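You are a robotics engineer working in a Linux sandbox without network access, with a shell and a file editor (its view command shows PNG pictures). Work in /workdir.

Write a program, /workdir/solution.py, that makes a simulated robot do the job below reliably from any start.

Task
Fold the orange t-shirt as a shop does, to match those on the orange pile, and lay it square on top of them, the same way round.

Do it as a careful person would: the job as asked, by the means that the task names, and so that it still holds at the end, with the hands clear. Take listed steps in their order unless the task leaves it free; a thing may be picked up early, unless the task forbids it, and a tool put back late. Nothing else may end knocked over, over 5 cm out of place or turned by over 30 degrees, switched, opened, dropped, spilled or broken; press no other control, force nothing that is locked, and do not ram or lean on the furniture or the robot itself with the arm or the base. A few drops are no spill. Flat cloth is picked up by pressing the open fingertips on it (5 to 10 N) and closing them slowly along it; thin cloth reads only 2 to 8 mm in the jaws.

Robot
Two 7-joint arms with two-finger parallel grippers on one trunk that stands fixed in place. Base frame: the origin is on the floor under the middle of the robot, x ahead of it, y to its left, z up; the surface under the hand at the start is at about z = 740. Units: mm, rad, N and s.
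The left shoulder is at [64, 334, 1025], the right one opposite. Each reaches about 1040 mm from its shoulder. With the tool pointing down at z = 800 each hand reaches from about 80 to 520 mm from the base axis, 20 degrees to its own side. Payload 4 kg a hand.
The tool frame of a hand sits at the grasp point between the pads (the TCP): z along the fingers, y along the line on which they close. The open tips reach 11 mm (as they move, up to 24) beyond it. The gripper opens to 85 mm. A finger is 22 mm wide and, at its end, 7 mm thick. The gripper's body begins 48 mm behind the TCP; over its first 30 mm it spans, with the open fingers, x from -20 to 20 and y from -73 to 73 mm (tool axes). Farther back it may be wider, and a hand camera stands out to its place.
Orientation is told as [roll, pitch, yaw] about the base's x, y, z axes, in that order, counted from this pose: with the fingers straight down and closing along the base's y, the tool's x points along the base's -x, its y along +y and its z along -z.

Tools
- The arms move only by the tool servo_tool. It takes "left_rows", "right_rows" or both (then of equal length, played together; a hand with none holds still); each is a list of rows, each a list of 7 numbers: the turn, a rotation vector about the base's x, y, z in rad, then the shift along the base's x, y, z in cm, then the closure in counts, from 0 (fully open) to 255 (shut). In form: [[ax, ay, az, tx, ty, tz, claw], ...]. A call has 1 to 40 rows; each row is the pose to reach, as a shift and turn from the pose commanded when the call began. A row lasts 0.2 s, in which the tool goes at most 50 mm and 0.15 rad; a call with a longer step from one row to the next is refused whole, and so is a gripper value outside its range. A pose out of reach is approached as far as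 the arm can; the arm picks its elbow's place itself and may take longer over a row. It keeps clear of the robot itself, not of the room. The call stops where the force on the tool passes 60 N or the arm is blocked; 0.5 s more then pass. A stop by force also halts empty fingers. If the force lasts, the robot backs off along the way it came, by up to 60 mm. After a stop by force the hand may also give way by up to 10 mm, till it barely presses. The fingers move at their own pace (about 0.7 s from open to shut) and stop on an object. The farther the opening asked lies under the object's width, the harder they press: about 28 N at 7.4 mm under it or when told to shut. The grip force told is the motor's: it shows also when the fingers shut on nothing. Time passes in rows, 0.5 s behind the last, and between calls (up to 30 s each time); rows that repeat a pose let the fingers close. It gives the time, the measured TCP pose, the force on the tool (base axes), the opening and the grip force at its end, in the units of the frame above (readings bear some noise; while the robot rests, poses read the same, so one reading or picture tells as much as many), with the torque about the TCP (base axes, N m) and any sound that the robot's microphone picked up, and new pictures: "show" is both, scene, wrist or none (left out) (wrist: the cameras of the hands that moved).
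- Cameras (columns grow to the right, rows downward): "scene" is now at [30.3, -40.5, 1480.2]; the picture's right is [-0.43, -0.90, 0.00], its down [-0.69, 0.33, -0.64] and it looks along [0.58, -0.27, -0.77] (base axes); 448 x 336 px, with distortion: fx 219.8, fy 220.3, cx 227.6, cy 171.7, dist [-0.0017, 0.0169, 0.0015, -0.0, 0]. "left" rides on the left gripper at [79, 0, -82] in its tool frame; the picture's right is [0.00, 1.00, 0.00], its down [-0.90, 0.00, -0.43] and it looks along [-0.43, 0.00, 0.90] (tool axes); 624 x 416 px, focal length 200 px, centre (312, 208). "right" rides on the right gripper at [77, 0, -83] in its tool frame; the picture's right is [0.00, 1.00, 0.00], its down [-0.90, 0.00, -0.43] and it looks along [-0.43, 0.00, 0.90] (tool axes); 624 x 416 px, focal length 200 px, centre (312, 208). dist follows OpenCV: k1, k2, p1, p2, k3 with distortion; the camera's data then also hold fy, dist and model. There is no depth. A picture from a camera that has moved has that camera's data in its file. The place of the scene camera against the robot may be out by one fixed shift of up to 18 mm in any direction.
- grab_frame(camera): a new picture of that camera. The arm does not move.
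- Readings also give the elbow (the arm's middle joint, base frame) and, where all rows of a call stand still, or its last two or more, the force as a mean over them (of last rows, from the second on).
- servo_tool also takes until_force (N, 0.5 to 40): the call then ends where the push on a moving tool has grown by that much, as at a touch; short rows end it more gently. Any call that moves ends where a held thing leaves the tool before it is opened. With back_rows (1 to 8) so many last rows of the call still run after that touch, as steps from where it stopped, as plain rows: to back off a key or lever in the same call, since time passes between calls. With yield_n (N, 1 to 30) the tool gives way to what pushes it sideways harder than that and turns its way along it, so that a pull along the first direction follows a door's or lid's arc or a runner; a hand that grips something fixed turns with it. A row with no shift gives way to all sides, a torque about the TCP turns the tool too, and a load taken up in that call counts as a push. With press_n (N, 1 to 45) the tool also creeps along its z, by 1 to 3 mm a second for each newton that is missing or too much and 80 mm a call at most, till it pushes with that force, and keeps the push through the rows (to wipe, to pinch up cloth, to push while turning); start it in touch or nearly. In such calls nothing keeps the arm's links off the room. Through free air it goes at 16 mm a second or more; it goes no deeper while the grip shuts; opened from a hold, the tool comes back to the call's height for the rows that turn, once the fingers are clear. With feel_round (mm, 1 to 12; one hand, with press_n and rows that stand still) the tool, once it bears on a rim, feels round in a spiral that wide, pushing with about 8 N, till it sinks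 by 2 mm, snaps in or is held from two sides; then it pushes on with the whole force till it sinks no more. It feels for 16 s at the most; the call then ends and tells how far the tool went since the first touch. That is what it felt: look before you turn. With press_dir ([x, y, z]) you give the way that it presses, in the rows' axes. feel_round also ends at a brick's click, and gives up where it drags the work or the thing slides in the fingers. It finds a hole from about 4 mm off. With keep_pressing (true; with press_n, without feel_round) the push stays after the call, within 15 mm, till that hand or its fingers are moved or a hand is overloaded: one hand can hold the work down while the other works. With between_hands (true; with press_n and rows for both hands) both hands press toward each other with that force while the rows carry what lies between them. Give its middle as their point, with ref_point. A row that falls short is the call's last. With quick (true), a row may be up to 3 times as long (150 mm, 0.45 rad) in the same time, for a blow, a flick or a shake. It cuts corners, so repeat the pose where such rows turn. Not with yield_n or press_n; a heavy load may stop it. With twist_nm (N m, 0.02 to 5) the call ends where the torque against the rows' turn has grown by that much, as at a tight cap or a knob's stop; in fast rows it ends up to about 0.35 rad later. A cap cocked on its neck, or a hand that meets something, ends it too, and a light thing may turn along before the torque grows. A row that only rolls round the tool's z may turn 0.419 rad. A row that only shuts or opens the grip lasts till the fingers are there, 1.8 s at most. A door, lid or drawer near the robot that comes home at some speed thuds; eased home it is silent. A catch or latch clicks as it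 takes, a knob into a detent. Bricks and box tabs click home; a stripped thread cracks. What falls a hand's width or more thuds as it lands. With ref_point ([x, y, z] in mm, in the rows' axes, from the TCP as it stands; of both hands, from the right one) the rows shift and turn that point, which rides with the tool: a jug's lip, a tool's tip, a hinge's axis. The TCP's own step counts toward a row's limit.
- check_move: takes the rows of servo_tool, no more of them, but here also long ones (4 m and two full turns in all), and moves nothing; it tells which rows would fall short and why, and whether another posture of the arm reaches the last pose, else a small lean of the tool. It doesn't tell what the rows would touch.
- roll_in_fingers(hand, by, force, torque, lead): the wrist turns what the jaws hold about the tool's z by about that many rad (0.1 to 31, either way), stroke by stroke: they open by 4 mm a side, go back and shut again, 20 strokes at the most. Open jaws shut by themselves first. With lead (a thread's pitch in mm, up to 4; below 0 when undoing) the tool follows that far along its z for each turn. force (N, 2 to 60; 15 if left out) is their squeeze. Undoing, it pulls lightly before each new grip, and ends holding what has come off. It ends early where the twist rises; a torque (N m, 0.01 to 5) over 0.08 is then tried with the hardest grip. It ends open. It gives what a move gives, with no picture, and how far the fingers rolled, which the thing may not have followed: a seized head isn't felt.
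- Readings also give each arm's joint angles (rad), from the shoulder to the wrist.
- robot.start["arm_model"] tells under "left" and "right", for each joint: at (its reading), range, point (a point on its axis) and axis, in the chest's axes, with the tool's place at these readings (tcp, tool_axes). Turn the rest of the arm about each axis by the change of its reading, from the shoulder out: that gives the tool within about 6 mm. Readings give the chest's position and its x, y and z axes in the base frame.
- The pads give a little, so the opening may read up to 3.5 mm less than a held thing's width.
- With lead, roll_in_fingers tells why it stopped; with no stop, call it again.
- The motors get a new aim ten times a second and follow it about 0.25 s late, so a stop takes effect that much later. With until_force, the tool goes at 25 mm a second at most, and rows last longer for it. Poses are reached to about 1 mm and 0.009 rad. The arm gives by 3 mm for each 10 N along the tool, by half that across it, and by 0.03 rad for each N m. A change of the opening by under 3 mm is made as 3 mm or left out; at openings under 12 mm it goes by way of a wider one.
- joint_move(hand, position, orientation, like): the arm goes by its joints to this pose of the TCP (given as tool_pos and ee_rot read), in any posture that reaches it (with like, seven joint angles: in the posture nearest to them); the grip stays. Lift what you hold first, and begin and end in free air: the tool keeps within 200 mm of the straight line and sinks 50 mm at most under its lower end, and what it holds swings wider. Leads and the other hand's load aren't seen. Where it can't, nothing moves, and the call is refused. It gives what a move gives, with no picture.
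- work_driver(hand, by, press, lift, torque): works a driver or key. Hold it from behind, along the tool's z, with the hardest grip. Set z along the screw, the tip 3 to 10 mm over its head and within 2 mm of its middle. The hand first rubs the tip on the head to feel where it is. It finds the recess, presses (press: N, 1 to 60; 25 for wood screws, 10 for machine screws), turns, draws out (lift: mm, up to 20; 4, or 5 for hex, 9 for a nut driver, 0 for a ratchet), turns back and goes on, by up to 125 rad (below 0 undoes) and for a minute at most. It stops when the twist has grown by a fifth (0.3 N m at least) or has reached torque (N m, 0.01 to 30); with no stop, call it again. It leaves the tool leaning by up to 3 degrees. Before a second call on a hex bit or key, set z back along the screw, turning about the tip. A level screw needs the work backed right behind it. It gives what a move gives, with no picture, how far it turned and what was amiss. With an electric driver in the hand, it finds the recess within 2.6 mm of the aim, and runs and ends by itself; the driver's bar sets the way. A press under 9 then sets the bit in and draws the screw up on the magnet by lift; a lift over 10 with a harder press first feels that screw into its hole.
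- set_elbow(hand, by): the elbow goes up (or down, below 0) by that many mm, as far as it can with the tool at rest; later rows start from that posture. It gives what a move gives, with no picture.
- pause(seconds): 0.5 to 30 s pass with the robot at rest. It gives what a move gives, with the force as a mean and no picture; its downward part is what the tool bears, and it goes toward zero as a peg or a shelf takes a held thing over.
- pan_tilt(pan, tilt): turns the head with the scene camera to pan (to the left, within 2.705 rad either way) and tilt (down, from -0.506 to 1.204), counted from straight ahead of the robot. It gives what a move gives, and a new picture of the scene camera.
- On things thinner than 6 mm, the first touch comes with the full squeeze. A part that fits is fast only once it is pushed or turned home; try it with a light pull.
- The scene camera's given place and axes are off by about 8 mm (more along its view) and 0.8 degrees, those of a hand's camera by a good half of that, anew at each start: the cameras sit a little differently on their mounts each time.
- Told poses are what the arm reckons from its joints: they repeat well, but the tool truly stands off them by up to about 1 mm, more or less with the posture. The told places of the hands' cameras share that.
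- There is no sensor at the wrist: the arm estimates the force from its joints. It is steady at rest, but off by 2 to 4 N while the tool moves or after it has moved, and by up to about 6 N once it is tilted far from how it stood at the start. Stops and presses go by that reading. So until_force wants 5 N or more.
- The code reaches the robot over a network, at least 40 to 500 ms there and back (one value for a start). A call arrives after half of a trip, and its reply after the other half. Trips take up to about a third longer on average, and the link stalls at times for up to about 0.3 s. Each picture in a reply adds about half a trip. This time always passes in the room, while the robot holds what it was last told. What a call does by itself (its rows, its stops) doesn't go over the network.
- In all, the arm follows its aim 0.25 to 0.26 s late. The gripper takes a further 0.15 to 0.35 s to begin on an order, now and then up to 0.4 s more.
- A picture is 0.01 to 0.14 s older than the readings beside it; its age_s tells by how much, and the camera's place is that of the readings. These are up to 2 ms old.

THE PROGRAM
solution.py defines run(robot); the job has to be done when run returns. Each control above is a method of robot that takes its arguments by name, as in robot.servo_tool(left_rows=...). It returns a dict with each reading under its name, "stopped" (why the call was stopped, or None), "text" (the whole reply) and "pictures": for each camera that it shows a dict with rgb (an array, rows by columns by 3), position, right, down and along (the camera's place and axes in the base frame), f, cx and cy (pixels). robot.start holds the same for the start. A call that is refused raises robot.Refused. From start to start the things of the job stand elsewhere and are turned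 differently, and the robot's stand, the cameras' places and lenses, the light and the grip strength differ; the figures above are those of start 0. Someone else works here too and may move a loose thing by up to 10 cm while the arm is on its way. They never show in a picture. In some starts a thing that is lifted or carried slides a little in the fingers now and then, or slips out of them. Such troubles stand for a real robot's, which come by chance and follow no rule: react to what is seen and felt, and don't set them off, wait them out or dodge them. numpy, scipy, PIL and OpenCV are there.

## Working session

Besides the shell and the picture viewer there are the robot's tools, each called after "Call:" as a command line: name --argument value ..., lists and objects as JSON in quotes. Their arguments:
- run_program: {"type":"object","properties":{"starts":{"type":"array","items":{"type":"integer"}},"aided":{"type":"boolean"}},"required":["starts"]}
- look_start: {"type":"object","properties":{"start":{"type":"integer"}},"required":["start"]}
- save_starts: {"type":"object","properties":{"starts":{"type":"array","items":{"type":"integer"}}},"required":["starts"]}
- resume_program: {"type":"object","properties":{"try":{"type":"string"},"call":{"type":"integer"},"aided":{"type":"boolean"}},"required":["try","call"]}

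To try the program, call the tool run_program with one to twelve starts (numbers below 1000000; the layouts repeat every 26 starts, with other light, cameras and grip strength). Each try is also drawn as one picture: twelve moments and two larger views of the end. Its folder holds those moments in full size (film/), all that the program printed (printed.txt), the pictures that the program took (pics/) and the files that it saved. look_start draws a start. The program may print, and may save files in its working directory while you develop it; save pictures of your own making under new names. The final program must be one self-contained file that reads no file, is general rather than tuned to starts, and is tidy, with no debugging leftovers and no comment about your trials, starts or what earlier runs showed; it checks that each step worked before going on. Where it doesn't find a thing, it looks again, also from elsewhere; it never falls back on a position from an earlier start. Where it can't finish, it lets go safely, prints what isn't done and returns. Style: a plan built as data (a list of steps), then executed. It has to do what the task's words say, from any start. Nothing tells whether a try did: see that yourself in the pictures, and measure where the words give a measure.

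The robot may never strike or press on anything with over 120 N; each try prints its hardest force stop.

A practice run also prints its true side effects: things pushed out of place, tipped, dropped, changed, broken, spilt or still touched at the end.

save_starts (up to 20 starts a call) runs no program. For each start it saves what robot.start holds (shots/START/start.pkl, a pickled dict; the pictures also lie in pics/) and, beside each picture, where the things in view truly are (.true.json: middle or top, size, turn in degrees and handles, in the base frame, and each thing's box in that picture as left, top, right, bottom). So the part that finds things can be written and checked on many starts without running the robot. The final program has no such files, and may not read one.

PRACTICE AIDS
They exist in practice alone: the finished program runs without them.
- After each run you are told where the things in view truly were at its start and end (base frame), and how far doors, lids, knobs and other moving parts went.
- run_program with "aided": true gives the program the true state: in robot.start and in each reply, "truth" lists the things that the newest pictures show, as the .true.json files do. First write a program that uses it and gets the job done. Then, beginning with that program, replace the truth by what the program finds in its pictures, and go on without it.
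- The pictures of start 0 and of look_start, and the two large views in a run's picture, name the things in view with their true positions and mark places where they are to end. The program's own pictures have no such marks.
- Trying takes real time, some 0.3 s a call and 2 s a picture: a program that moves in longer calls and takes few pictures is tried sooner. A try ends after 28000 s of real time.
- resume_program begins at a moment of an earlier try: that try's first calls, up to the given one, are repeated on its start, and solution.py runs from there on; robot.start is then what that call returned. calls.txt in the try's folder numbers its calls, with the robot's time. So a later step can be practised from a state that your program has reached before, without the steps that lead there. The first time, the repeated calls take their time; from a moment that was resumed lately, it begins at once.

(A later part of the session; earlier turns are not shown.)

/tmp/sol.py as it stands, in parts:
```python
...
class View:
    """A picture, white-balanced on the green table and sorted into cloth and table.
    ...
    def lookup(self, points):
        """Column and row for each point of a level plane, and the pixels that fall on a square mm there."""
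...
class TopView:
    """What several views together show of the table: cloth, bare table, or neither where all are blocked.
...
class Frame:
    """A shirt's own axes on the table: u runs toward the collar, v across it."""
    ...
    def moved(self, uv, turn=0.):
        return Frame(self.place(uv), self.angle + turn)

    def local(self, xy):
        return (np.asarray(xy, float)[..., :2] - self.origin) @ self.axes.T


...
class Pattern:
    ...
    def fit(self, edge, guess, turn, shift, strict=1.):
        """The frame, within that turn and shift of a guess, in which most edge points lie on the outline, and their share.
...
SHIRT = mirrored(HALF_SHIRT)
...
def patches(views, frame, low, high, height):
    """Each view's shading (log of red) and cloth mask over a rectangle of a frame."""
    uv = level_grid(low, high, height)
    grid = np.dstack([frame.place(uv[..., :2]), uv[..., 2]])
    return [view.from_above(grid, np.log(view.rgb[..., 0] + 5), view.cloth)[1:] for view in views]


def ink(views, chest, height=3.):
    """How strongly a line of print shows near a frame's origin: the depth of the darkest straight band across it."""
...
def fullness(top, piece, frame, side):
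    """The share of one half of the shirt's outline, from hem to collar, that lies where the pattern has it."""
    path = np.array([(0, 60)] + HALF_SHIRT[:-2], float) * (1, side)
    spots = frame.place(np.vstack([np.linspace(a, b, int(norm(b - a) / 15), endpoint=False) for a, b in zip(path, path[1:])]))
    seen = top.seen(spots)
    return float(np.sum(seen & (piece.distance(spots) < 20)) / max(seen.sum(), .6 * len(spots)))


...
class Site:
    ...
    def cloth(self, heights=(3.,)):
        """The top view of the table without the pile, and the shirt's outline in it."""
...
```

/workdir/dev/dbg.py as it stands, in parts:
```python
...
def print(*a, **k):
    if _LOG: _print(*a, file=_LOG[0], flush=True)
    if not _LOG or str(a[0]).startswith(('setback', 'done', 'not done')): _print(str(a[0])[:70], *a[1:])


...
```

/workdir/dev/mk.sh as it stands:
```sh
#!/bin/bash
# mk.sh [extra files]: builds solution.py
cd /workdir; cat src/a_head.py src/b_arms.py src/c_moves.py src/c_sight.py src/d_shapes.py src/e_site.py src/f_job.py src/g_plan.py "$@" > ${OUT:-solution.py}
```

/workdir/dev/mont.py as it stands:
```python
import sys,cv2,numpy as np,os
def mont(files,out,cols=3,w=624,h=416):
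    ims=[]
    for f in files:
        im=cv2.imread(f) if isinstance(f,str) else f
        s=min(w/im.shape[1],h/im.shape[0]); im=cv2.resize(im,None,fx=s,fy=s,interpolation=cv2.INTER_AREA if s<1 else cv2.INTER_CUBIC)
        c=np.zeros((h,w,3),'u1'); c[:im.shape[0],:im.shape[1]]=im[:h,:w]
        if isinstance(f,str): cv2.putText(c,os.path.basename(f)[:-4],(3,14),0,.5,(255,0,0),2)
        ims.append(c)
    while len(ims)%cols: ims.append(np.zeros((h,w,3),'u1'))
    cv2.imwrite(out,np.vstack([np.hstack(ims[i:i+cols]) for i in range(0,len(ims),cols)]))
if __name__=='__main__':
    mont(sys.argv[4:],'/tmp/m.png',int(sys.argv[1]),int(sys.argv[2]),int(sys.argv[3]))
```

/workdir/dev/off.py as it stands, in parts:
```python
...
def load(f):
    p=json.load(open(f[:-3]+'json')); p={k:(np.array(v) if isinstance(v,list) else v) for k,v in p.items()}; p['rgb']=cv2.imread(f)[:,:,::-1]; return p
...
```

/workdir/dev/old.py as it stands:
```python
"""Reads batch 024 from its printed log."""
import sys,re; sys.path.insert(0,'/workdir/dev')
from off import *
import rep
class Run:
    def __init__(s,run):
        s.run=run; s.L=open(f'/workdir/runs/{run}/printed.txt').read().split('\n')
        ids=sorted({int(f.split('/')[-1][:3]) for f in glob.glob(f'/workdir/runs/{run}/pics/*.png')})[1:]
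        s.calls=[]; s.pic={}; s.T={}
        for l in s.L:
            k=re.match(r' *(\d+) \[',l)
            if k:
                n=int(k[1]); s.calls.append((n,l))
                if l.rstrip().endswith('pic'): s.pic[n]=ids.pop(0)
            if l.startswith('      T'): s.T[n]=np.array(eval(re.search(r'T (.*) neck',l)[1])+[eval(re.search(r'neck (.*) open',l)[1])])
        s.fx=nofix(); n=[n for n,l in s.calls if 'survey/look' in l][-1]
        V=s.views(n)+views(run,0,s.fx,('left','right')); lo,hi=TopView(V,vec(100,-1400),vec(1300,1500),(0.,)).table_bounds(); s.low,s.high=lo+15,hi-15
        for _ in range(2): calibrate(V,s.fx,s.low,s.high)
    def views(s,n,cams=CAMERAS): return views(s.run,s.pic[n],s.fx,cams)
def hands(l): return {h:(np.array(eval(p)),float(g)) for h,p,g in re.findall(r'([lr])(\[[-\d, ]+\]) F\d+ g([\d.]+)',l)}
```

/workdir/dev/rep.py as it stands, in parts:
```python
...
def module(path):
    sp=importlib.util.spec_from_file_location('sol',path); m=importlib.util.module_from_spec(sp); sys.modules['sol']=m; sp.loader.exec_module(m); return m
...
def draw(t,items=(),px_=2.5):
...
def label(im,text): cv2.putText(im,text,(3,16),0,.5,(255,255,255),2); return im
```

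View /tmp/m1.png

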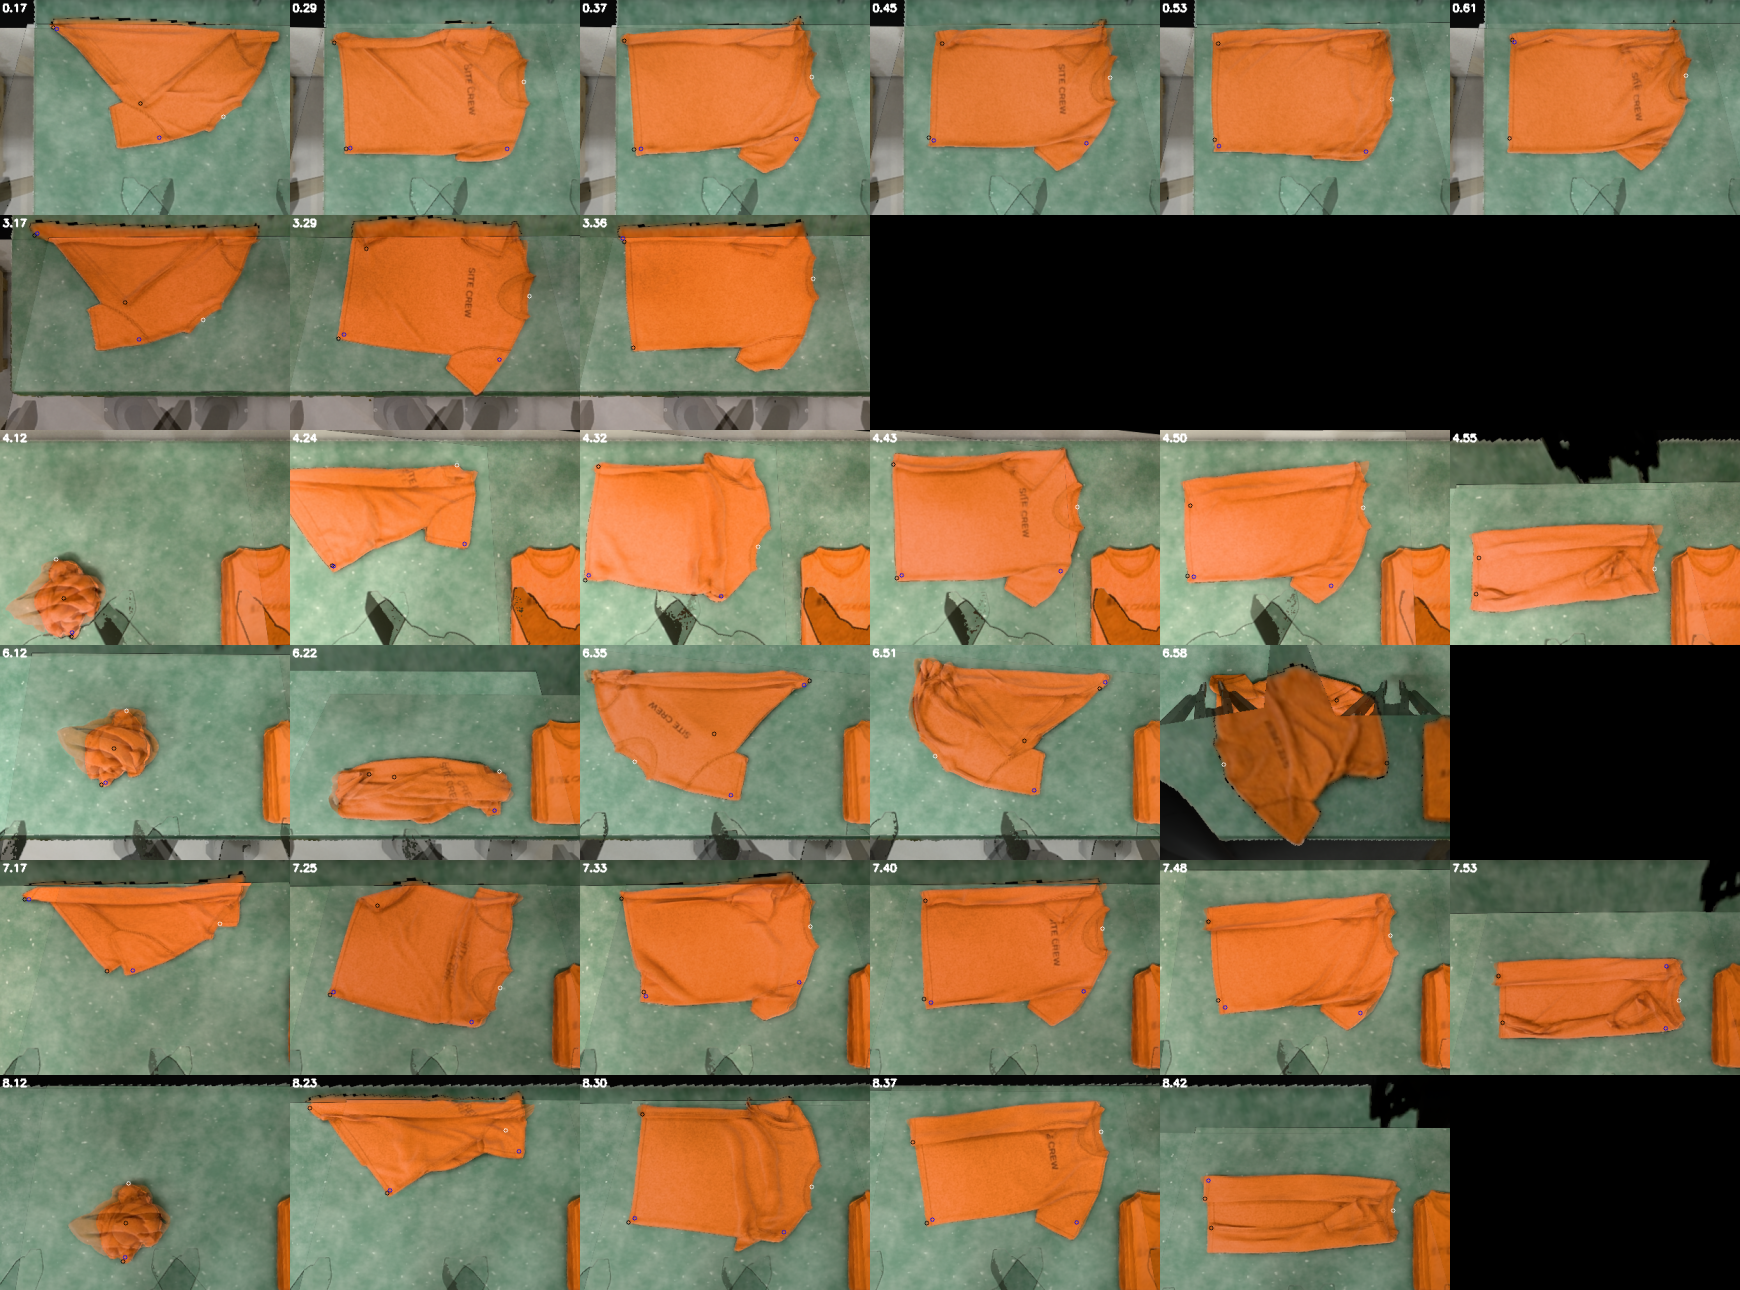

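View /tmp/m.png

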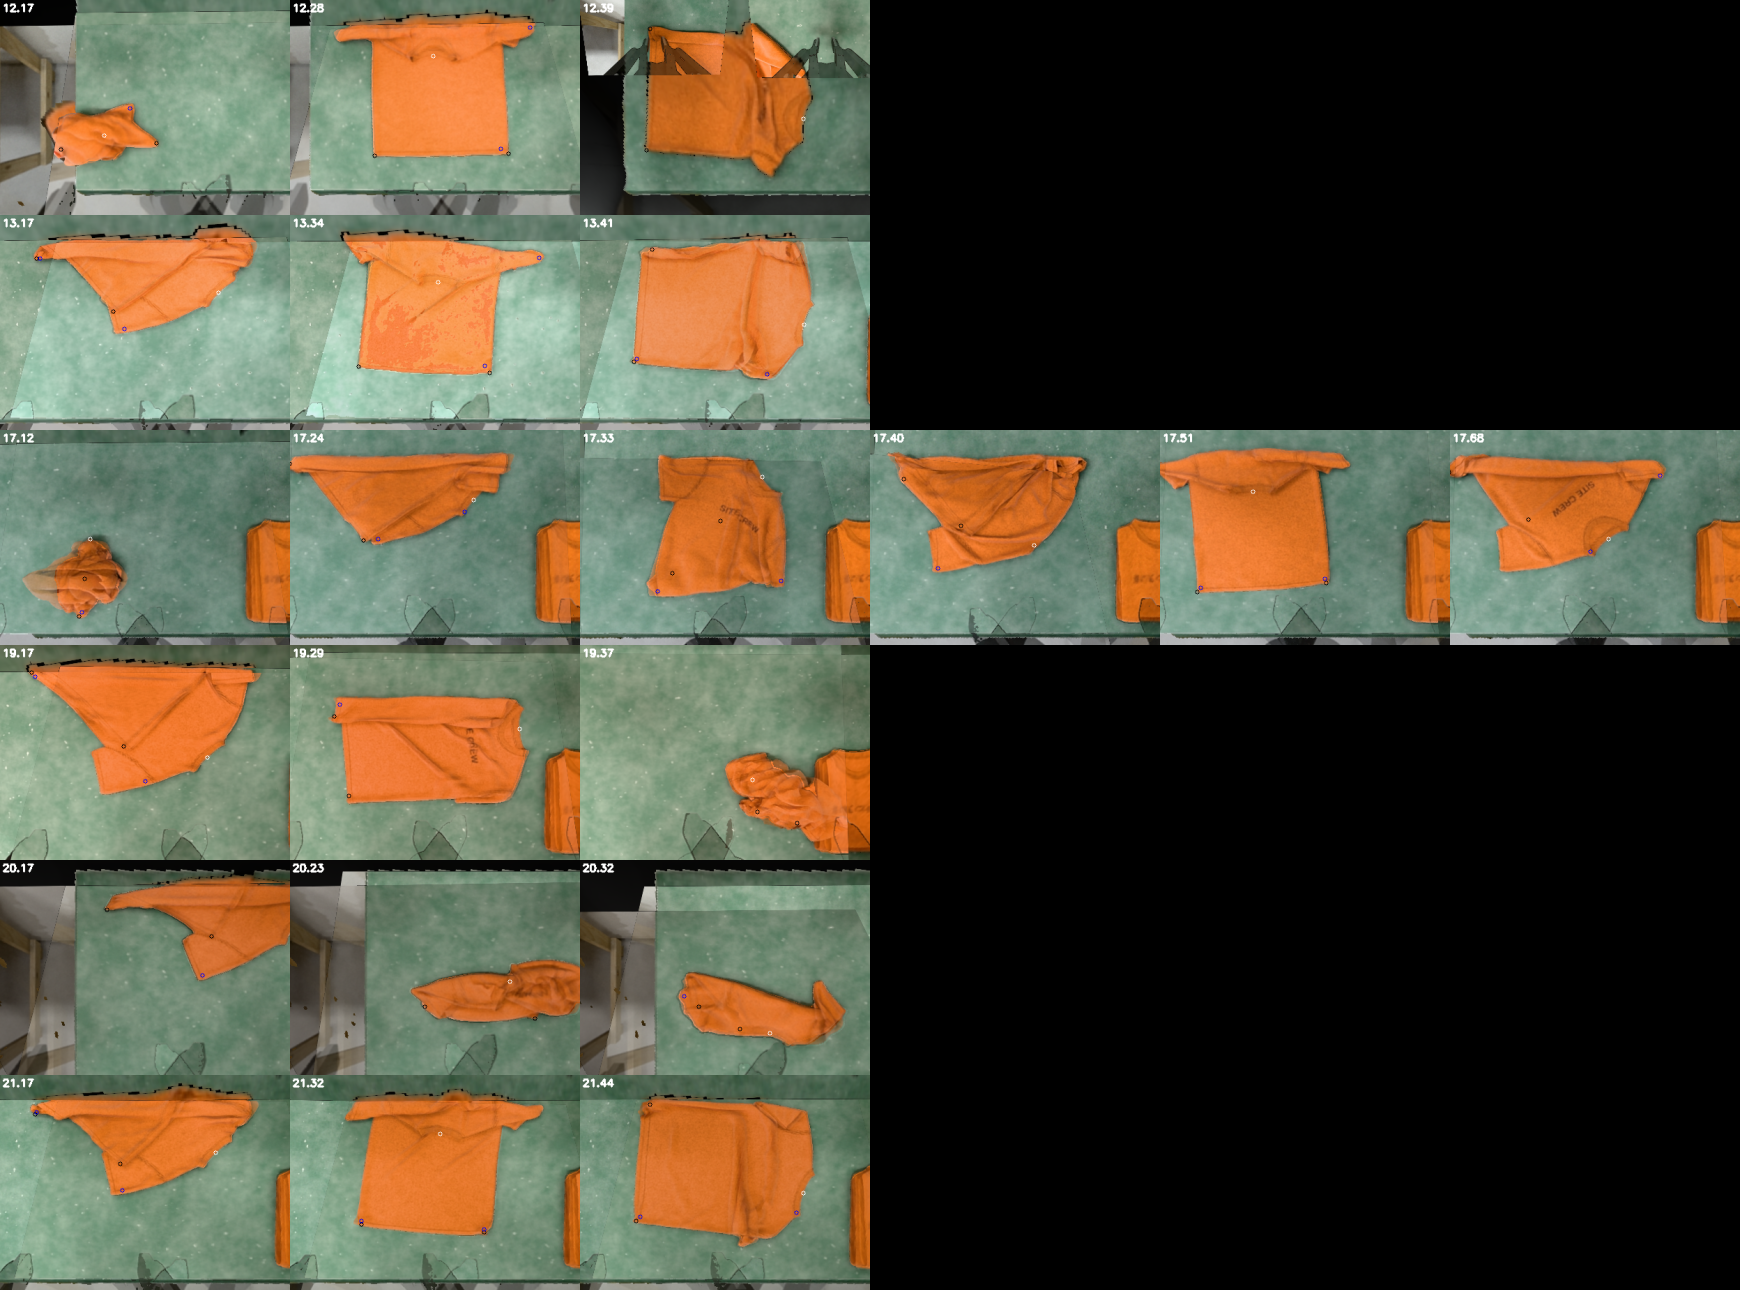

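```bash
cd /workdir; cat > /tmp/p3.py <<'E'
import sys; sys.path.insert(0,'/workdir/dev')
from old import *
R=pickle.load(open('/tmp/R.pkl','rb')); F=[]
for a in sys.argv[1:]:
    name,n=a.split('.'); n=int(n); r=R['024_start'+name]; c=r.T[n][:,:2].mean(0)
    t=TopView(r.views(n),c-(290,450),c+(290,400))
    F.append(rep.label(cv2.resize(rep.draw(t,[('ring',r.T[n][:4],(0,0,0)),('ring',r.T[n][4],(255,255,255))]),None,fx=1.6,fy=1.6),a))
mont(F,'/tmp/m.png',3,544,371)
E
OMP_NUM_THREADS=1 python /tmp/p3.py 7.48 7.53 7.58 4.50 4.55 8.42; sed -n '/^ 44 /,/^ 59 /p' runs/024_start7/printed.txt | cut -c1-150 | sed 's/\[ *[0-9]*|/[/; s/  */ /g'
```

```text
 44 [163.6] lay_away/stretch l[504, 405, 1399] F2 g2.9 r[506, -145, 1397] F3 g2.0 
 45 [167.0] lay_away/stretch l[504, 450, 1399] F6 g4.0 r[506, -191, 1397] F6 g2.0 STOP stopped in row 4 (right hand): the force on the
 . stretch 627 
 46 [171.4] lay_flat/lay_away l[867, 450, 870] F5 g3.2 r[868, -180, 872] F4 g2.0 pic
 T [[517, 410, 742], [873, 447, 822], [804, -119, 761], [440, -65, 746]] neck [744, -211, 742] open 0.75 top 869.0
 . fit (Fr(716,438,-84.6) 0.531) 
 . fullness 0.971 
 . ink 0.0177 
 . laid_flat True 
== step 3 fold in the far side after call 46
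 47 [173.2] _run_code/fold_far_side l[773, 442, 779] F4 g3.2 r[831, -187, 781] F4 g2.0 
 48 [177.3] fold_far_side/look l[495, 384, 1150] F1 g85.1 r[496, -182, 1150] F2 g85.1 pic
 T [[516, 411, 742], [798, 444, 745], [804, -99, 746], [443, -66, 746]] neck [748, -208, 742] open 0.71 top 784.0
 . fit (Fr(719,431,-84.8) 0.621) 
 . border [129, 117] 
 . fullness 0.971 
== step 4 fold in the near side after call 48
 49 [181.1] fold_near_side/pinch l[475, 398, 842] F2 g42.5 r[458, -115, 843] F4 g42.5 
 50 [185.2] fold_near_side/pinch l[490, 385, 788] F1 g2.9 r[470, -99, 788] F4 g2.0 
 51 [187.9] _run_code/fold_near_side l[299, 406, 814] F1 g2.9 r[236, -74, 815] F3 g2.0 pic
 T [[323, 428, 777], [603, 448, 746], [581, -98, 746], [204, -50, 776]] neck [513, -198, 742] open 0.71 top 807.0
 . fit (Fr(529,442,-87.4) 0.86) 
 52 [191.5] _run_code/fold_near_side l[452, 413, 786] F1 g2.9 r[528, -64, 788] F3 g2.0 
 53 [196.8] fold_near_side/look l[396, 384, 1151] F1 g85.1 r[397, -182, 1152] F3 g85.1 pic
 T [[434, 433, 751], [603, 448, 746], [581, -98, 746], [493, -72, 759]] neck [516, -200, 744] open 0.51 top 791.0
 . border [125, 108] 
 . border [-158, -158] 
 . straight (Fr(513,441,-88.2) [283, 267]) 
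 . border [1, 8] 
== step 5 fold the collar half over after call 53
 54 [201.5] fold_length/pinch l[406, -179, 841] F2 g56.3 r[651, -180, 841] F2 g56.3 
 55 [206.1] fold_length/pinch l[416, -153, 789] F1 g4.0 r[637, -156, 789] F1 g3.6 
 56 [208.2] _run_code/fold_length l[422, -263, 884] F1 g4.0 r[636, -278, 881] F3 g3.6 pic
 T [[455, 300, 750], [621, 311, 747], [589, -223, 806], [490, -204, 786]] neck [528, -315, 837] open 0.49 top 876.0
 57 [213.1] _run_code/fold_length l[410, 322, 790] F1 g4.0 r[621, 305, 784] F2 g3.6 
 58 [217.9] fold_length/look l[396, 401, 1152] F1 g85.1 r[397, -6, 1152] F3 g84.8 pic
 T [[459, 292, 749], [621, 304, 747], [580, 264, 759], [425, 122, 764]] neck [504, 366, 742] open 0.28 top 800.0
 . border [165, 130] 
 . border [-156, -142] 
 . straight (Fr(538,188,89.4) [321, 272]) 
 . border [-151, -178] 
setback: the folded shirt is not the size of those on the pile
 59 [219.9] _run_code/let_go l[396, 401, 1151] F1 g85.1 r[397, -6, 1152] F3 g84.8 
```

View /tmp/m.png

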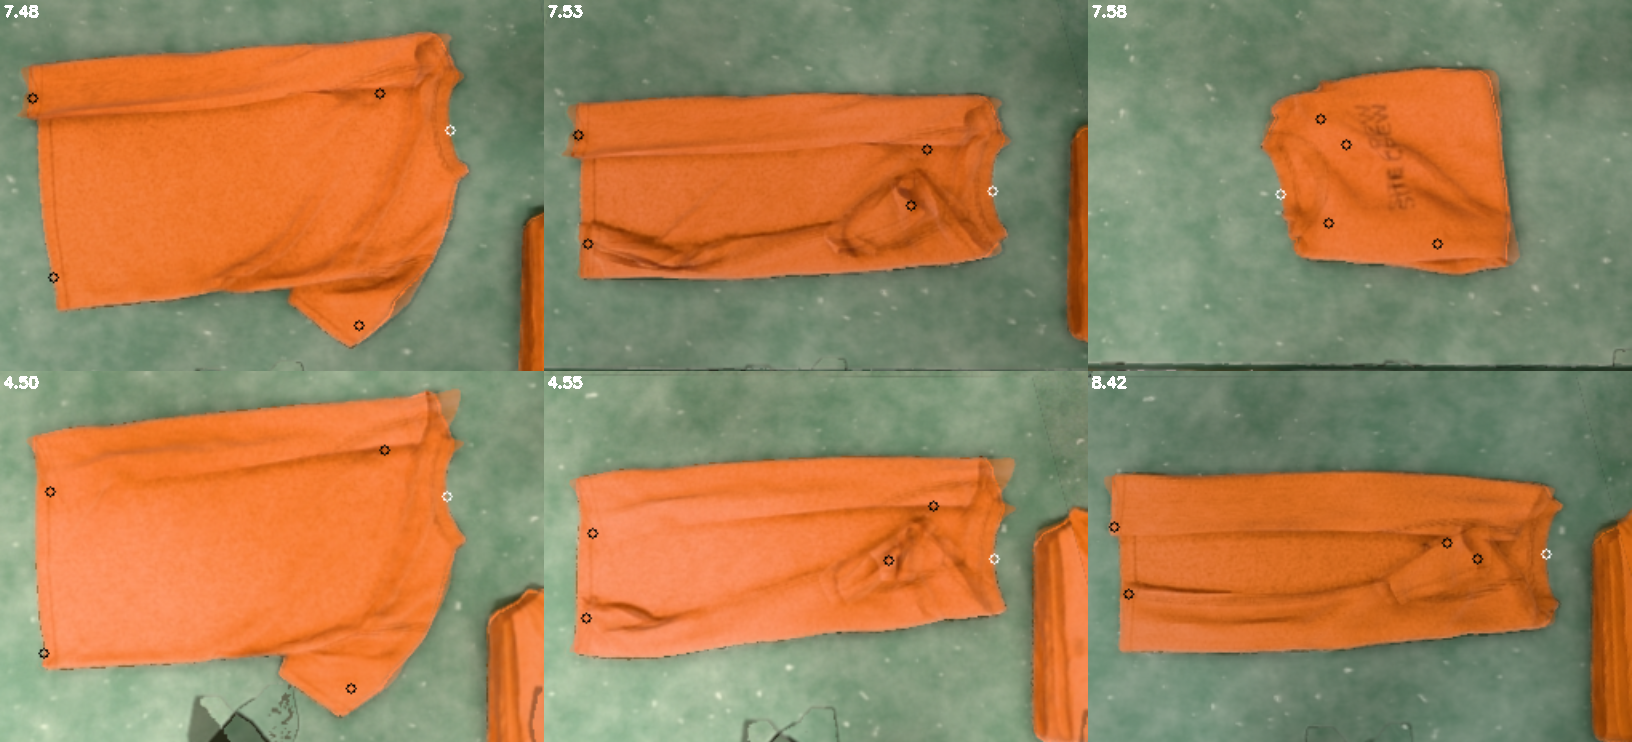

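```bash
cd /workdir; cat > /tmp/p4.py <<'E'
import sys; sys.path.insert(0,'/workdir/dev')
from old import *
R=pickle.load(open('/tmp/R.pkl','rb')); F=[]
for a in sys.argv[1:]:
    name,n,c=a.split('.'); n=int(n); r=R['024_start'+name]; v=r.views(n,(c,))[0]; im=v.picture['rgb'][:,:,::-1]
    T=r.T[n].astype(float); cols,rows,_=v.lookup(np.array([T])); cx,cy=cols.mean(),rows.mean(); w=100 if c=='scene' else 150
    F.append(rep.label(cv2.resize(cv2.getRectSubPix(im.copy(),(2*w,int(1.4*w)),(float(cx),float(cy))),(520,364),interpolation=cv2.INTER_CUBIC),a))
mont(F,'/tmp/m.png',3,520,364)
E
OMP_NUM_THREADS=1 python /tmp/p4.py 7.46.scene 7.51.scene 7.56.scene 7.53.right 7.58.left 7.58.right; ls runs/024_start7/film
```

```text
00_0s.png
01_17s.png
02_37s.png
03_56s.png
04_72s.png
05_95s.png
06_120s.png
07_151s.png
08_177s.png
09_208s.png
10_235s.png
11_251s.png
```

View /tmp/m.png

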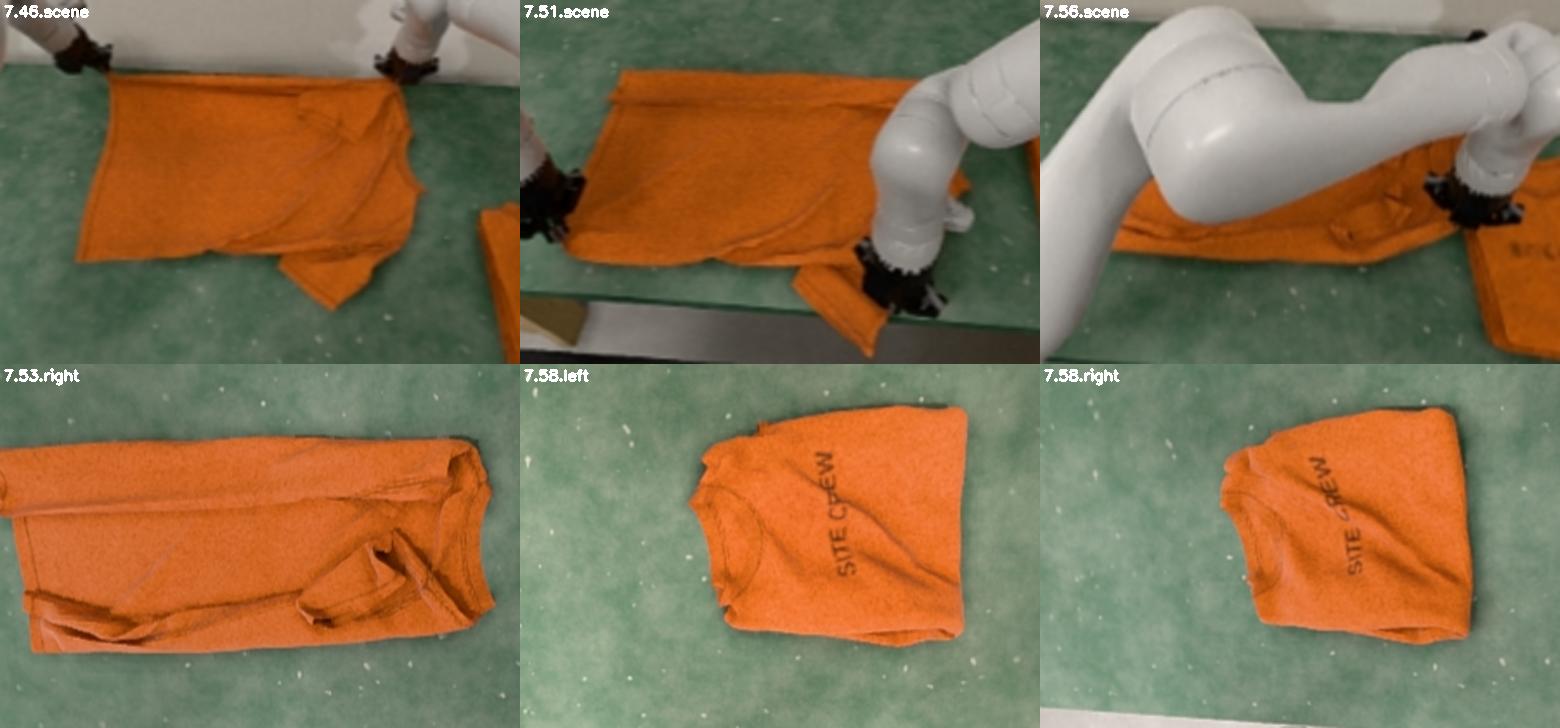

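```bash
cd /workdir; python - <<'E'
import sys,glob,cv2; sys.path.insert(0,'dev')
from mont import mont
F=[cv2.imread(sorted(glob.glob(f'runs/024_start{n}/film/*.png'))[k]) for n,k in ((4,11),(20,2),(17,11))]
print([f.shape for f in F]); F+=[cv2.imread(sorted(glob.glob('runs/024_start4/pics/*right.png'))[k]) for k in (0,1,-1)]
mont(F,'/tmp/m.png',3,500,350)
E
grep -h "blocked\|REFUSED\|SHORT\|setback" runs/024_*/printed.txt | cut -c1-75 | sed 's/^ *[0-9]* \[[^]]*\]//' | sort | uniq -c | sort -rn | head -20
```

```text
[(400, 640, 3), (400, 640, 3), (400, 640, 3)]
     23 setback: the left hand has no cloth in it
      7 setback: the right hand has no cloth in it
      3 setback: the sides are not folded in straight
      3 setback: the far side is not folded in straight
      2 setback: stopped in row 1 (right hand): the force on the tool passed its li
      1 setback: the shirt is no longer in the hands
      1 setback: the pile is not where it was slid
      1 setback: the folded shirt is not the size of those on the pile
      1 setback: stopped in row 6 (right hand): the arm was blocked (hand on someth
      1  put_pile_back/push_pile     r[398, -425, 1158] F10 g83.6 S
```

View /tmp/m.png

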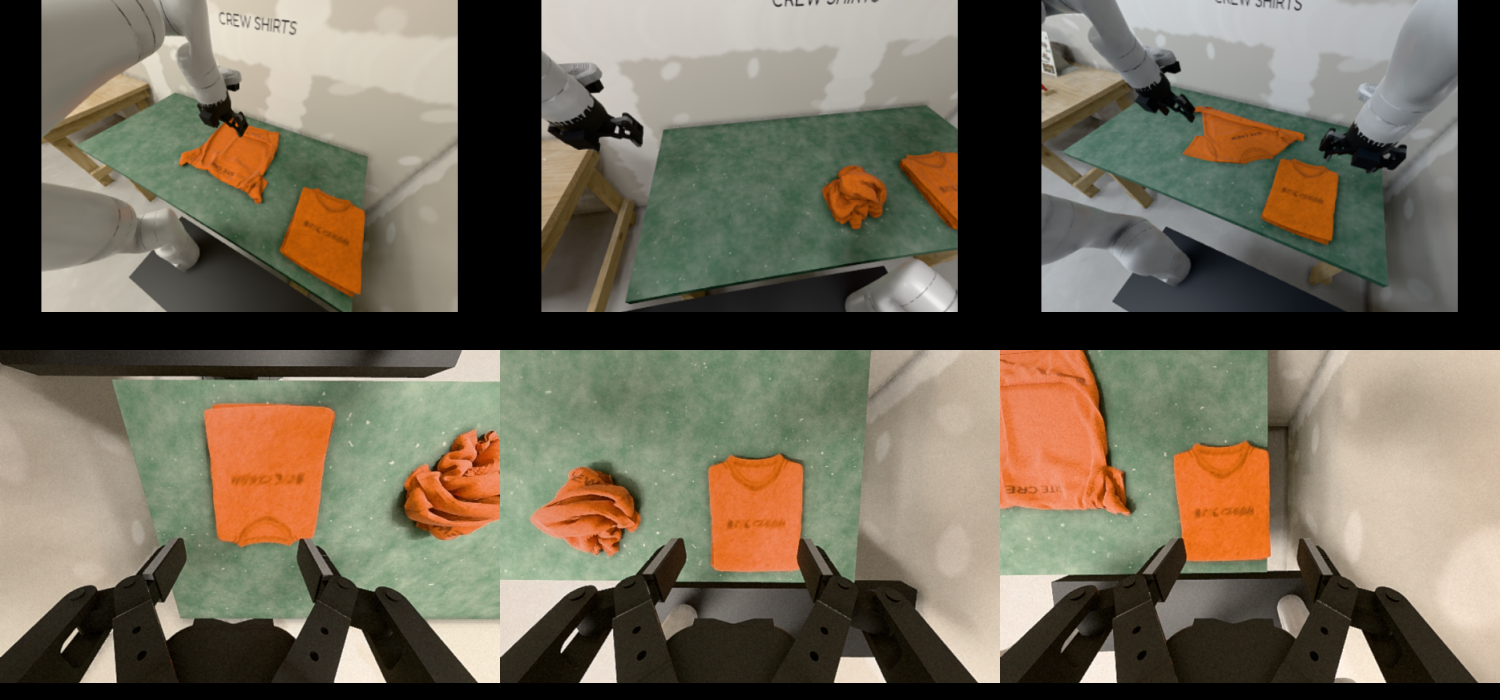

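```bash
cd /workdir; cat > /tmp/p5.py <<'E'
import sys; sys.path.insert(0,'/workdir/dev')
from old import *
R=pickle.load(open('/tmp/R.pkl','rb')); D=[]
for name,r in R.items():
    lastT=None; pile=None
    for k,(n,l) in enumerate(r.calls):
        if n in r.pic and n>8 and ('/look' in l) and 'pile' not in l and 'STOP' not in l:
            if lastT is not None and np.abs(r.T[n]-lastT).max()<25: continue
            lastT=r.T[n]; i=r.L.index(l); P=[x for x in r.L[:i+6] if 'find_pile True' in x][-1]; p=eval(P[P.index('Fr(')+2:])
            nxt=[hands(x) for m,x in r.calls[k+1:k+6] if '/pinch' in x and all(g<12 for p_,g in hands(x).values())][:1]
            st=[x for x in r.L[i:i+22] if '. stretch' in x][:1]
            D.append(dict(name=f'{name[9:]}.{n}',run=name,pic=r.pic[n],fx=r.fx,low=r.low,high=r.high,pile=p,T=r.T[n],nxt=nxt,stretch=st and float(st[0].split()[-1]),where=l.split(']')[1].split()[0]))
pickle.dump(D,open('/workdir/dev/looks024.pkl','wb')); print(len(D))
E
python /tmp/p5.py; cat > dev/lk.py <<'E'
"""Recorded looks for offline perception tests."""
import sys; sys.path.insert(0,'/workdir/dev')
from rep import *
import json
os.system('OUT=/tmp/sol.py /workdir/dev/mk.sh'); m=module('/tmp/sol.py')
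def load(f):
    p=json.load(open(f[:-3]+'json')); p={k:(np.array(v) if isinstance(v,list) else v) for k,v in p.items()}; p['rgb']=cv2.imread(f)[:,:,::-1]; return p
def job(d):
    j=object.__new__(m.Job); j.fixes=d['fx']; j.low,j.high=d['low'],d['high']; j.pile=m.Frame(np.array(d['pile'][:2],float),d['pile'][2]); j.pile_height=39.
    j.views=[m.View(c,load(f),j.fixes) for c in m.CAMERAS for f in glob.glob(f"/workdir/runs/{d['run']}/pics/{d['pic']:03d}_{c}.png")]
    return j
def face(T):
    a=T[1,:2]-T[0,:2]; b=T[4,:2]-T[:2,:2].mean(0); return 'up' if a[0]*b[1]-a[1]*b[0]>0 else 'down'
D=[d for f in sorted(glob.glob('/workdir/dev/looks*.pkl')) for d in pickle.load(open(f,'rb'))]
E
cat > /tmp/p6.py <<'E'
import sys; sys.path.insert(0,'/workdir/dev')
from lk import *
for d in D:
    j=job(d); top,piece=j.cloth(); T=d['T']
    if piece.area<.55*m.SHIRT.area: continue
    fr,sc=m.SHIRT.fit(piece.edge,m.Frame(piece.centre-m.SHIRT.middle,0.),180,180)
    g=[fr.local(p).round().astype(int).tolist() for h in d['nxt'] for p,_ in h.values()]
    print(d['name'],'a%.2f'%(piece.area/m.SHIRT.area),'ang %.0f sc %.2f'%(fr.angle,sc),'neck',fr.local(T[4]).round().astype(int).tolist(),face(T),'ink %.2f'%m.ink(j.views,fr.moved((462,0))),'full %.2f %.2f'%tuple(m.fullness(top,piece,fr,s) for s in(1,-1)),g,d['stretch'])
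E
OMP_NUM_THREADS=1 python /tmp/p6.py
```

```text
60
0.17 a0.68 ang -141 sc 0.40 neck [649, -3] up ink 0.08 full 0.41 0.91 [[30, -266], [563, -228]] []
0.29 a0.83 ang -86 sc 0.34 neck [651, 8] up ink 0.16 full 0.31 0.46 [[11, -185], [572, -227]] 625.0
0.37 a0.85 ang -86 sc 0.49 neck [648, -16] down ink 0.00 full 0.33 1.00 [[20, -232], [579, -233]] 648.0
0.45 a0.81 ang -92 sc 0.45 neck [639, 13] up ink 0.17 full 0.29 0.81 [[15, -235], [563, -226]] 637.0
0.53 a0.83 ang -93 sc 0.46 neck [649, -32] down ink 0.01 full 0.31 0.71 [[40, -236], [568, -226]] 600.0
0.61 a0.80 ang -91 sc 0.36 neck [632, 34] up ink 0.14 full 0.30 0.59 [[16, 142]] 826.0
12.28 a0.75 ang 2 sc 0.38 neck [358, 4] down ink 0.00 full 0.26 0.75 [[20, -228], [453, -346]] []
12.41 a0.74 ang -92 sc 0.30 neck [563, -105] up ink 0.15 full 0.20 0.62 [] []
13.34 a0.71 ang -5 sc 0.35 neck [329, -2] up ink 0.01 full 0.79 0.29 [[46, -195], [448, -355]] 610.0
13.41 a0.78 ang -94 sc 0.29 neck [599, 16] down ink 0.14 full 0.72 0.12 [[12, -152], [482, -172]] []
17.33 a0.59 ang 6 sc 0.30 neck [390, -196] down ink 0.04 full 0.26 0.54 [[25, 224], [12, -220]] 716.0
17.40 a0.58 ang -141 sc 0.34 neck [654, -37] up ink 0.14 full 0.39 0.75 [[500, -356]] 795.0
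17.51 a0.74 ang 4 sc 0.34 neck [352, -3] up ink 0.02 full 0.38 0.70 [[22, 210], [21, -236]] []
17.68 a0.57 ang -141 sc 0.31 neck [647, -2] down ink 0.17 full 0.36 0.76 [[641, -81], [586, 284]] []
19.17 a0.70 ang -139 sc 0.38 neck [656, -1] up ink 0.20 full 0.41 0.83 [[33, -275], [574, -226]] []
19.29 a0.70 ang -88 sc 0.30 neck [628, -8] up ink 0.09 full 0.03 0.77 [[-12, 103]] []
21.32 a0.73 ang -5 sc 0.33 neck [357, -37] up ink 0.12 full 0.36 0.74 [[22, 218], [29, -224]] []
21.44 a0.82 ang -95 sc 0.37 neck [601, -50] down ink 0.09 full 0.74 0.19 [[25, -180], [583, -121]] []
3.17 a0.67 ang -142 sc 0.38 neck [656, -1] up ink 0.14 full 0.39 0.76 [[45, -281], [570, -226]] []
3.29 a0.93 ang -98 sc 0.42 neck [657, 3] up ink 0.21 full 0.46 0.93 [[20, -227], [583, -236]] 634.0
3.36 a0.89 ang -89 sc 0.29 neck [650, -6] down ink 0.01 full 0.13 0.93 [[-32, 148]] []
4.24 a0.57 ang -58 sc 0.25 neck [597, -93] up ink 0.00 full 0.39 0.55 [[30, -166], [471, -347]] 628.0
4.32 a0.81 ang -96 sc 0.32 neck [610, -1] down ink 0.21 full 0.86 0.13 [[17, -168], [496, -191]] []
4.43 a0.89 ang -88 sc 0.41 neck [647, -1] up ink 0.18 full 0.41 1.00 [[8, -230], [580, -231]] 630.0
4.50 a0.76 ang -87 sc 0.49 neck [641, -14] down ink 0.01 full 0.24 0.99 [[23, -233], [513, -290]] []
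4.70 a0.64 ang 65 sc 0.24 neck [637, 107] up ink 0.01 full 0.77 0.27 [[462, 343], [31, 240]] 638.0
4.78 a0.79 ang -93 sc 0.25 neck [71, -58] down ink 0.12 full 0.65 0.20 [[357, -243], [655, -107]] 481.0
4.86 a0.69 ang -179 sc 0.35 neck [337, -214] up ink 0.00 full 0.57 0.45 [[34, 225], [405, 234]] 452.0
4.94 a0.67 ang -177 sc 0.27 neck [345, -15] up ink 0.12 full 0.12 0.59 [[503, -7]] []
6.35 a0.67 ang 139 sc 0.40 neck [647, 0] down ink 0.17 full 0.81 0.39 [[509, 336], [39, 275]] []
6.51 a0.62 ang 134 sc 0.33 neck [651, 11] up ink 0.07 full 0.86 0.09 [[481, 348], [30, 248]] 650.0
6.60 a0.77 ang 110 sc 0.28 neck [649, 8] up ink 0.17 full 0.55 0.23 [] []
7.25 a0.78 ang 80 sc 0.31 neck [1, 89] up ink 0.01 full 0.57 0.51 [[585, 210], [80, 228]] 668.0
7.33 a0.82 ang -79 sc 0.35 neck [644, -34] down ink 0.03 full 0.35 0.78 [[19, -173], [567, -225]] 649.0
7.40 a0.81 ang -87 sc 0.43 neck [648, -1] up ink 0.14 full 0.26 0.94 [[20, -239], [570, -224]] 627.0
7.48 a0.75 ang -85 sc 0.43 neck [643, -27] down ink 0.01 full 0.19 0.99 [[29, -231], [510, -294]] []
8.30 a0.84 ang -97 sc 0.39 neck [634, -44] down ink 0.15 full 0.37 0.78 [[16, -232], [554, -216]] 668.0
8.37 a0.78 ang -83 sc 0.28 neck [647, 1] up ink 0.14 full 0.14 1.00 [[8, -234], [519, -309]] []
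```

```bash
cd /workdir; cat > /tmp/p7.py <<'E'
import sys; sys.path.insert(0,'/workdir/dev')
from lk import *
from scipy import ndimage
def ink2(views,chest,height=3.):
    out=[]
    for shade,cloth in m.patches(views,chest,(-110,-150),(110,150),height):
        inner=ndimage.minimum_filter(cloth,7)>.9
        g=ndimage.gaussian_filter(shade,(1.2,.6)); 
        strokes=(ndimage.grey_closing(g,(1,7))-g)*inner
        across=(ndimage.grey_closing(g,(15,1))-g)*inner
        s=ndimage.uniform_filter(np.minimum(strokes,across),(9,20))
        out.append(float(np.min([np.roll(ndimage.maximum_filter1d(s,5,0),k,1) for k in(-22,0,22)],0)[8:-8,32:-32].max()))
    return out
for d in D:
    j=job(d); top,piece=j.cloth(); T=d['T']
    if piece.area<.55*m.SHIRT.area: continue
    e=piece.edge; e=e[e[:,0]<np.percentile(piece.points[:,0],97)-60]
    fr,sc=m.SHIRT.fit(e,m.Frame(piece.centre-m.SHIRT.middle,0.),180,180)
    print(d['name'],'ang %.0f sc %.2f'%(fr.angle,sc),'neck',fr.local(T[4]).round().astype(int).tolist(),face(T),(1000*np.array(ink2(j.views,fr.moved((462,0))))).astype(int),'full %.2f %.2f'%tuple(m.fullness(top,piece,fr,s) for s in(1,-1)),end=' |\n'[1+(D.index(d)%2)])
E
OMP_NUM_THREADS=1 python /tmp/p7.py
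```

```text
0.17 ang -141 sc 0.66 neck [650, -1] up [7 6 5] full 0.41 0.89|0.29 ang -90 sc 0.50 neck [647, 9] up [49 47 28] full 0.24 0.77
0.37 ang -86 sc 0.70 neck [649, -17] down [6 4 3] full 0.33 1.00|0.45 ang -92 sc 0.65 neck [640, 11] up [51 54 29] full 0.29 0.83
0.53 ang -93 sc 0.64 neck [649, -31] down [6 4 5] full 0.29 0.70|0.61 ang -91 sc 0.51 neck [632, 33] up [42 46 24] full 0.30 0.61
12.28 ang 2 sc 0.54 neck [358, 3] down [8 4 4] full 0.26 0.75|12.41 ang -93 sc 0.40 neck [563, -102] up [13 12  8] full 0.20 0.62
13.34 ang -6 sc 0.43 neck [330, -1] up [4 0 1] full 0.79 0.26
13.41 ang 81 sc 0.28 neck [3, 37] down [5 1 2] full 0.52 0.32|17.33 ang 6 sc 0.40 neck [390, -196] down [8 8 4] full 0.26 0.54
17.40 ang -141 sc 0.58 neck [653, -37] up [8 9 9] full 0.39 0.76|17.51 ang 4 sc 0.49 neck [352, -3] up [6 6 5] full 0.38 0.70
17.68 ang -141 sc 0.54 neck [647, -2] down [57 59 33] full 0.36 0.76|19.17 ang -139 sc 0.58 neck [656, 0] up [7 5 2] full 0.41 0.83
19.29 ang -88 sc 0.50 neck [627, -7] up [46 51 11] full 0.03 0.77|21.32 ang -5 sc 0.48 neck [356, -37] up [ 8 10  5] full 0.36 0.74|21.44 ang -96 sc 0.43 neck [604, -81] down [7 7 4] full 0.22 0.65
3.17 ang -142 sc 0.69 neck [655, 0] up [8 7 6] full 0.39 0.76|3.29 ang -98 sc 0.52 neck [656, 3] up [70 50 22] full 0.48 0.93
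3.36 ang -89 sc 0.43 neck [650, -4] down [7 1 4] full 0.15 0.93|4.24 ang -146 sc 0.32 neck [341, 340] up [1 2 3] full 0.29 0.49|4.32 ang -98 sc 0.43 neck [614, -48] down [2 6 3] full 0.33 0.62
4.43 ang -89 sc 0.55 neck [647, 3] up [40 44 21] full 0.40 1.00|4.50 ang -87 sc 0.69 neck [641, -14] down [3 4 2] full 0.24 0.99
4.70 ang 65 sc 0.39 neck [637, 108] up [12 11  2] full 0.77 0.27
4.78 ang 102 sc 0.24 neck [633, 43] down [2 6 2] full 0.58 0.24|4.86 ang 181 sc 0.33 neck [442, -219] up [1 3 3] full 0.41 0.58
4.94 ang -2 sc 0.25 neck [151, -5] up [5 9 3] full 0.66 0.37|6.35 ang 139 sc 0.66 neck [647, 0] down [49 54  3] full 0.80 0.40
6.51 ang 134 sc 0.51 neck [651, 10] up [7 6 2] full 0.86 0.09|6.60 ang 110 sc 0.41 neck [649, 8] up [47 58  8] full 0.55 0.23
7.25 ang -106 sc 0.37 neck [636, -54] up [35 44 10] full 0.25 0.51
7.33 ang -80 sc 0.47 neck [645, -31] down [ 4 11  2] full 0.36 0.77|7.40 ang -87 sc 0.63 neck [649, -2] up [56 55 15] full 0.26 0.94
7.48 ang -85 sc 0.60 neck [643, -28] down [3 5 2] full 0.19 0.99|8.30 ang -97 sc 0.56 neck [634, -43] down [8 9 3] full 0.37 0.78
8.37 ang -83 sc 0.38 neck [646, 2] up [56 41 14] full 0.14 1.00|
```

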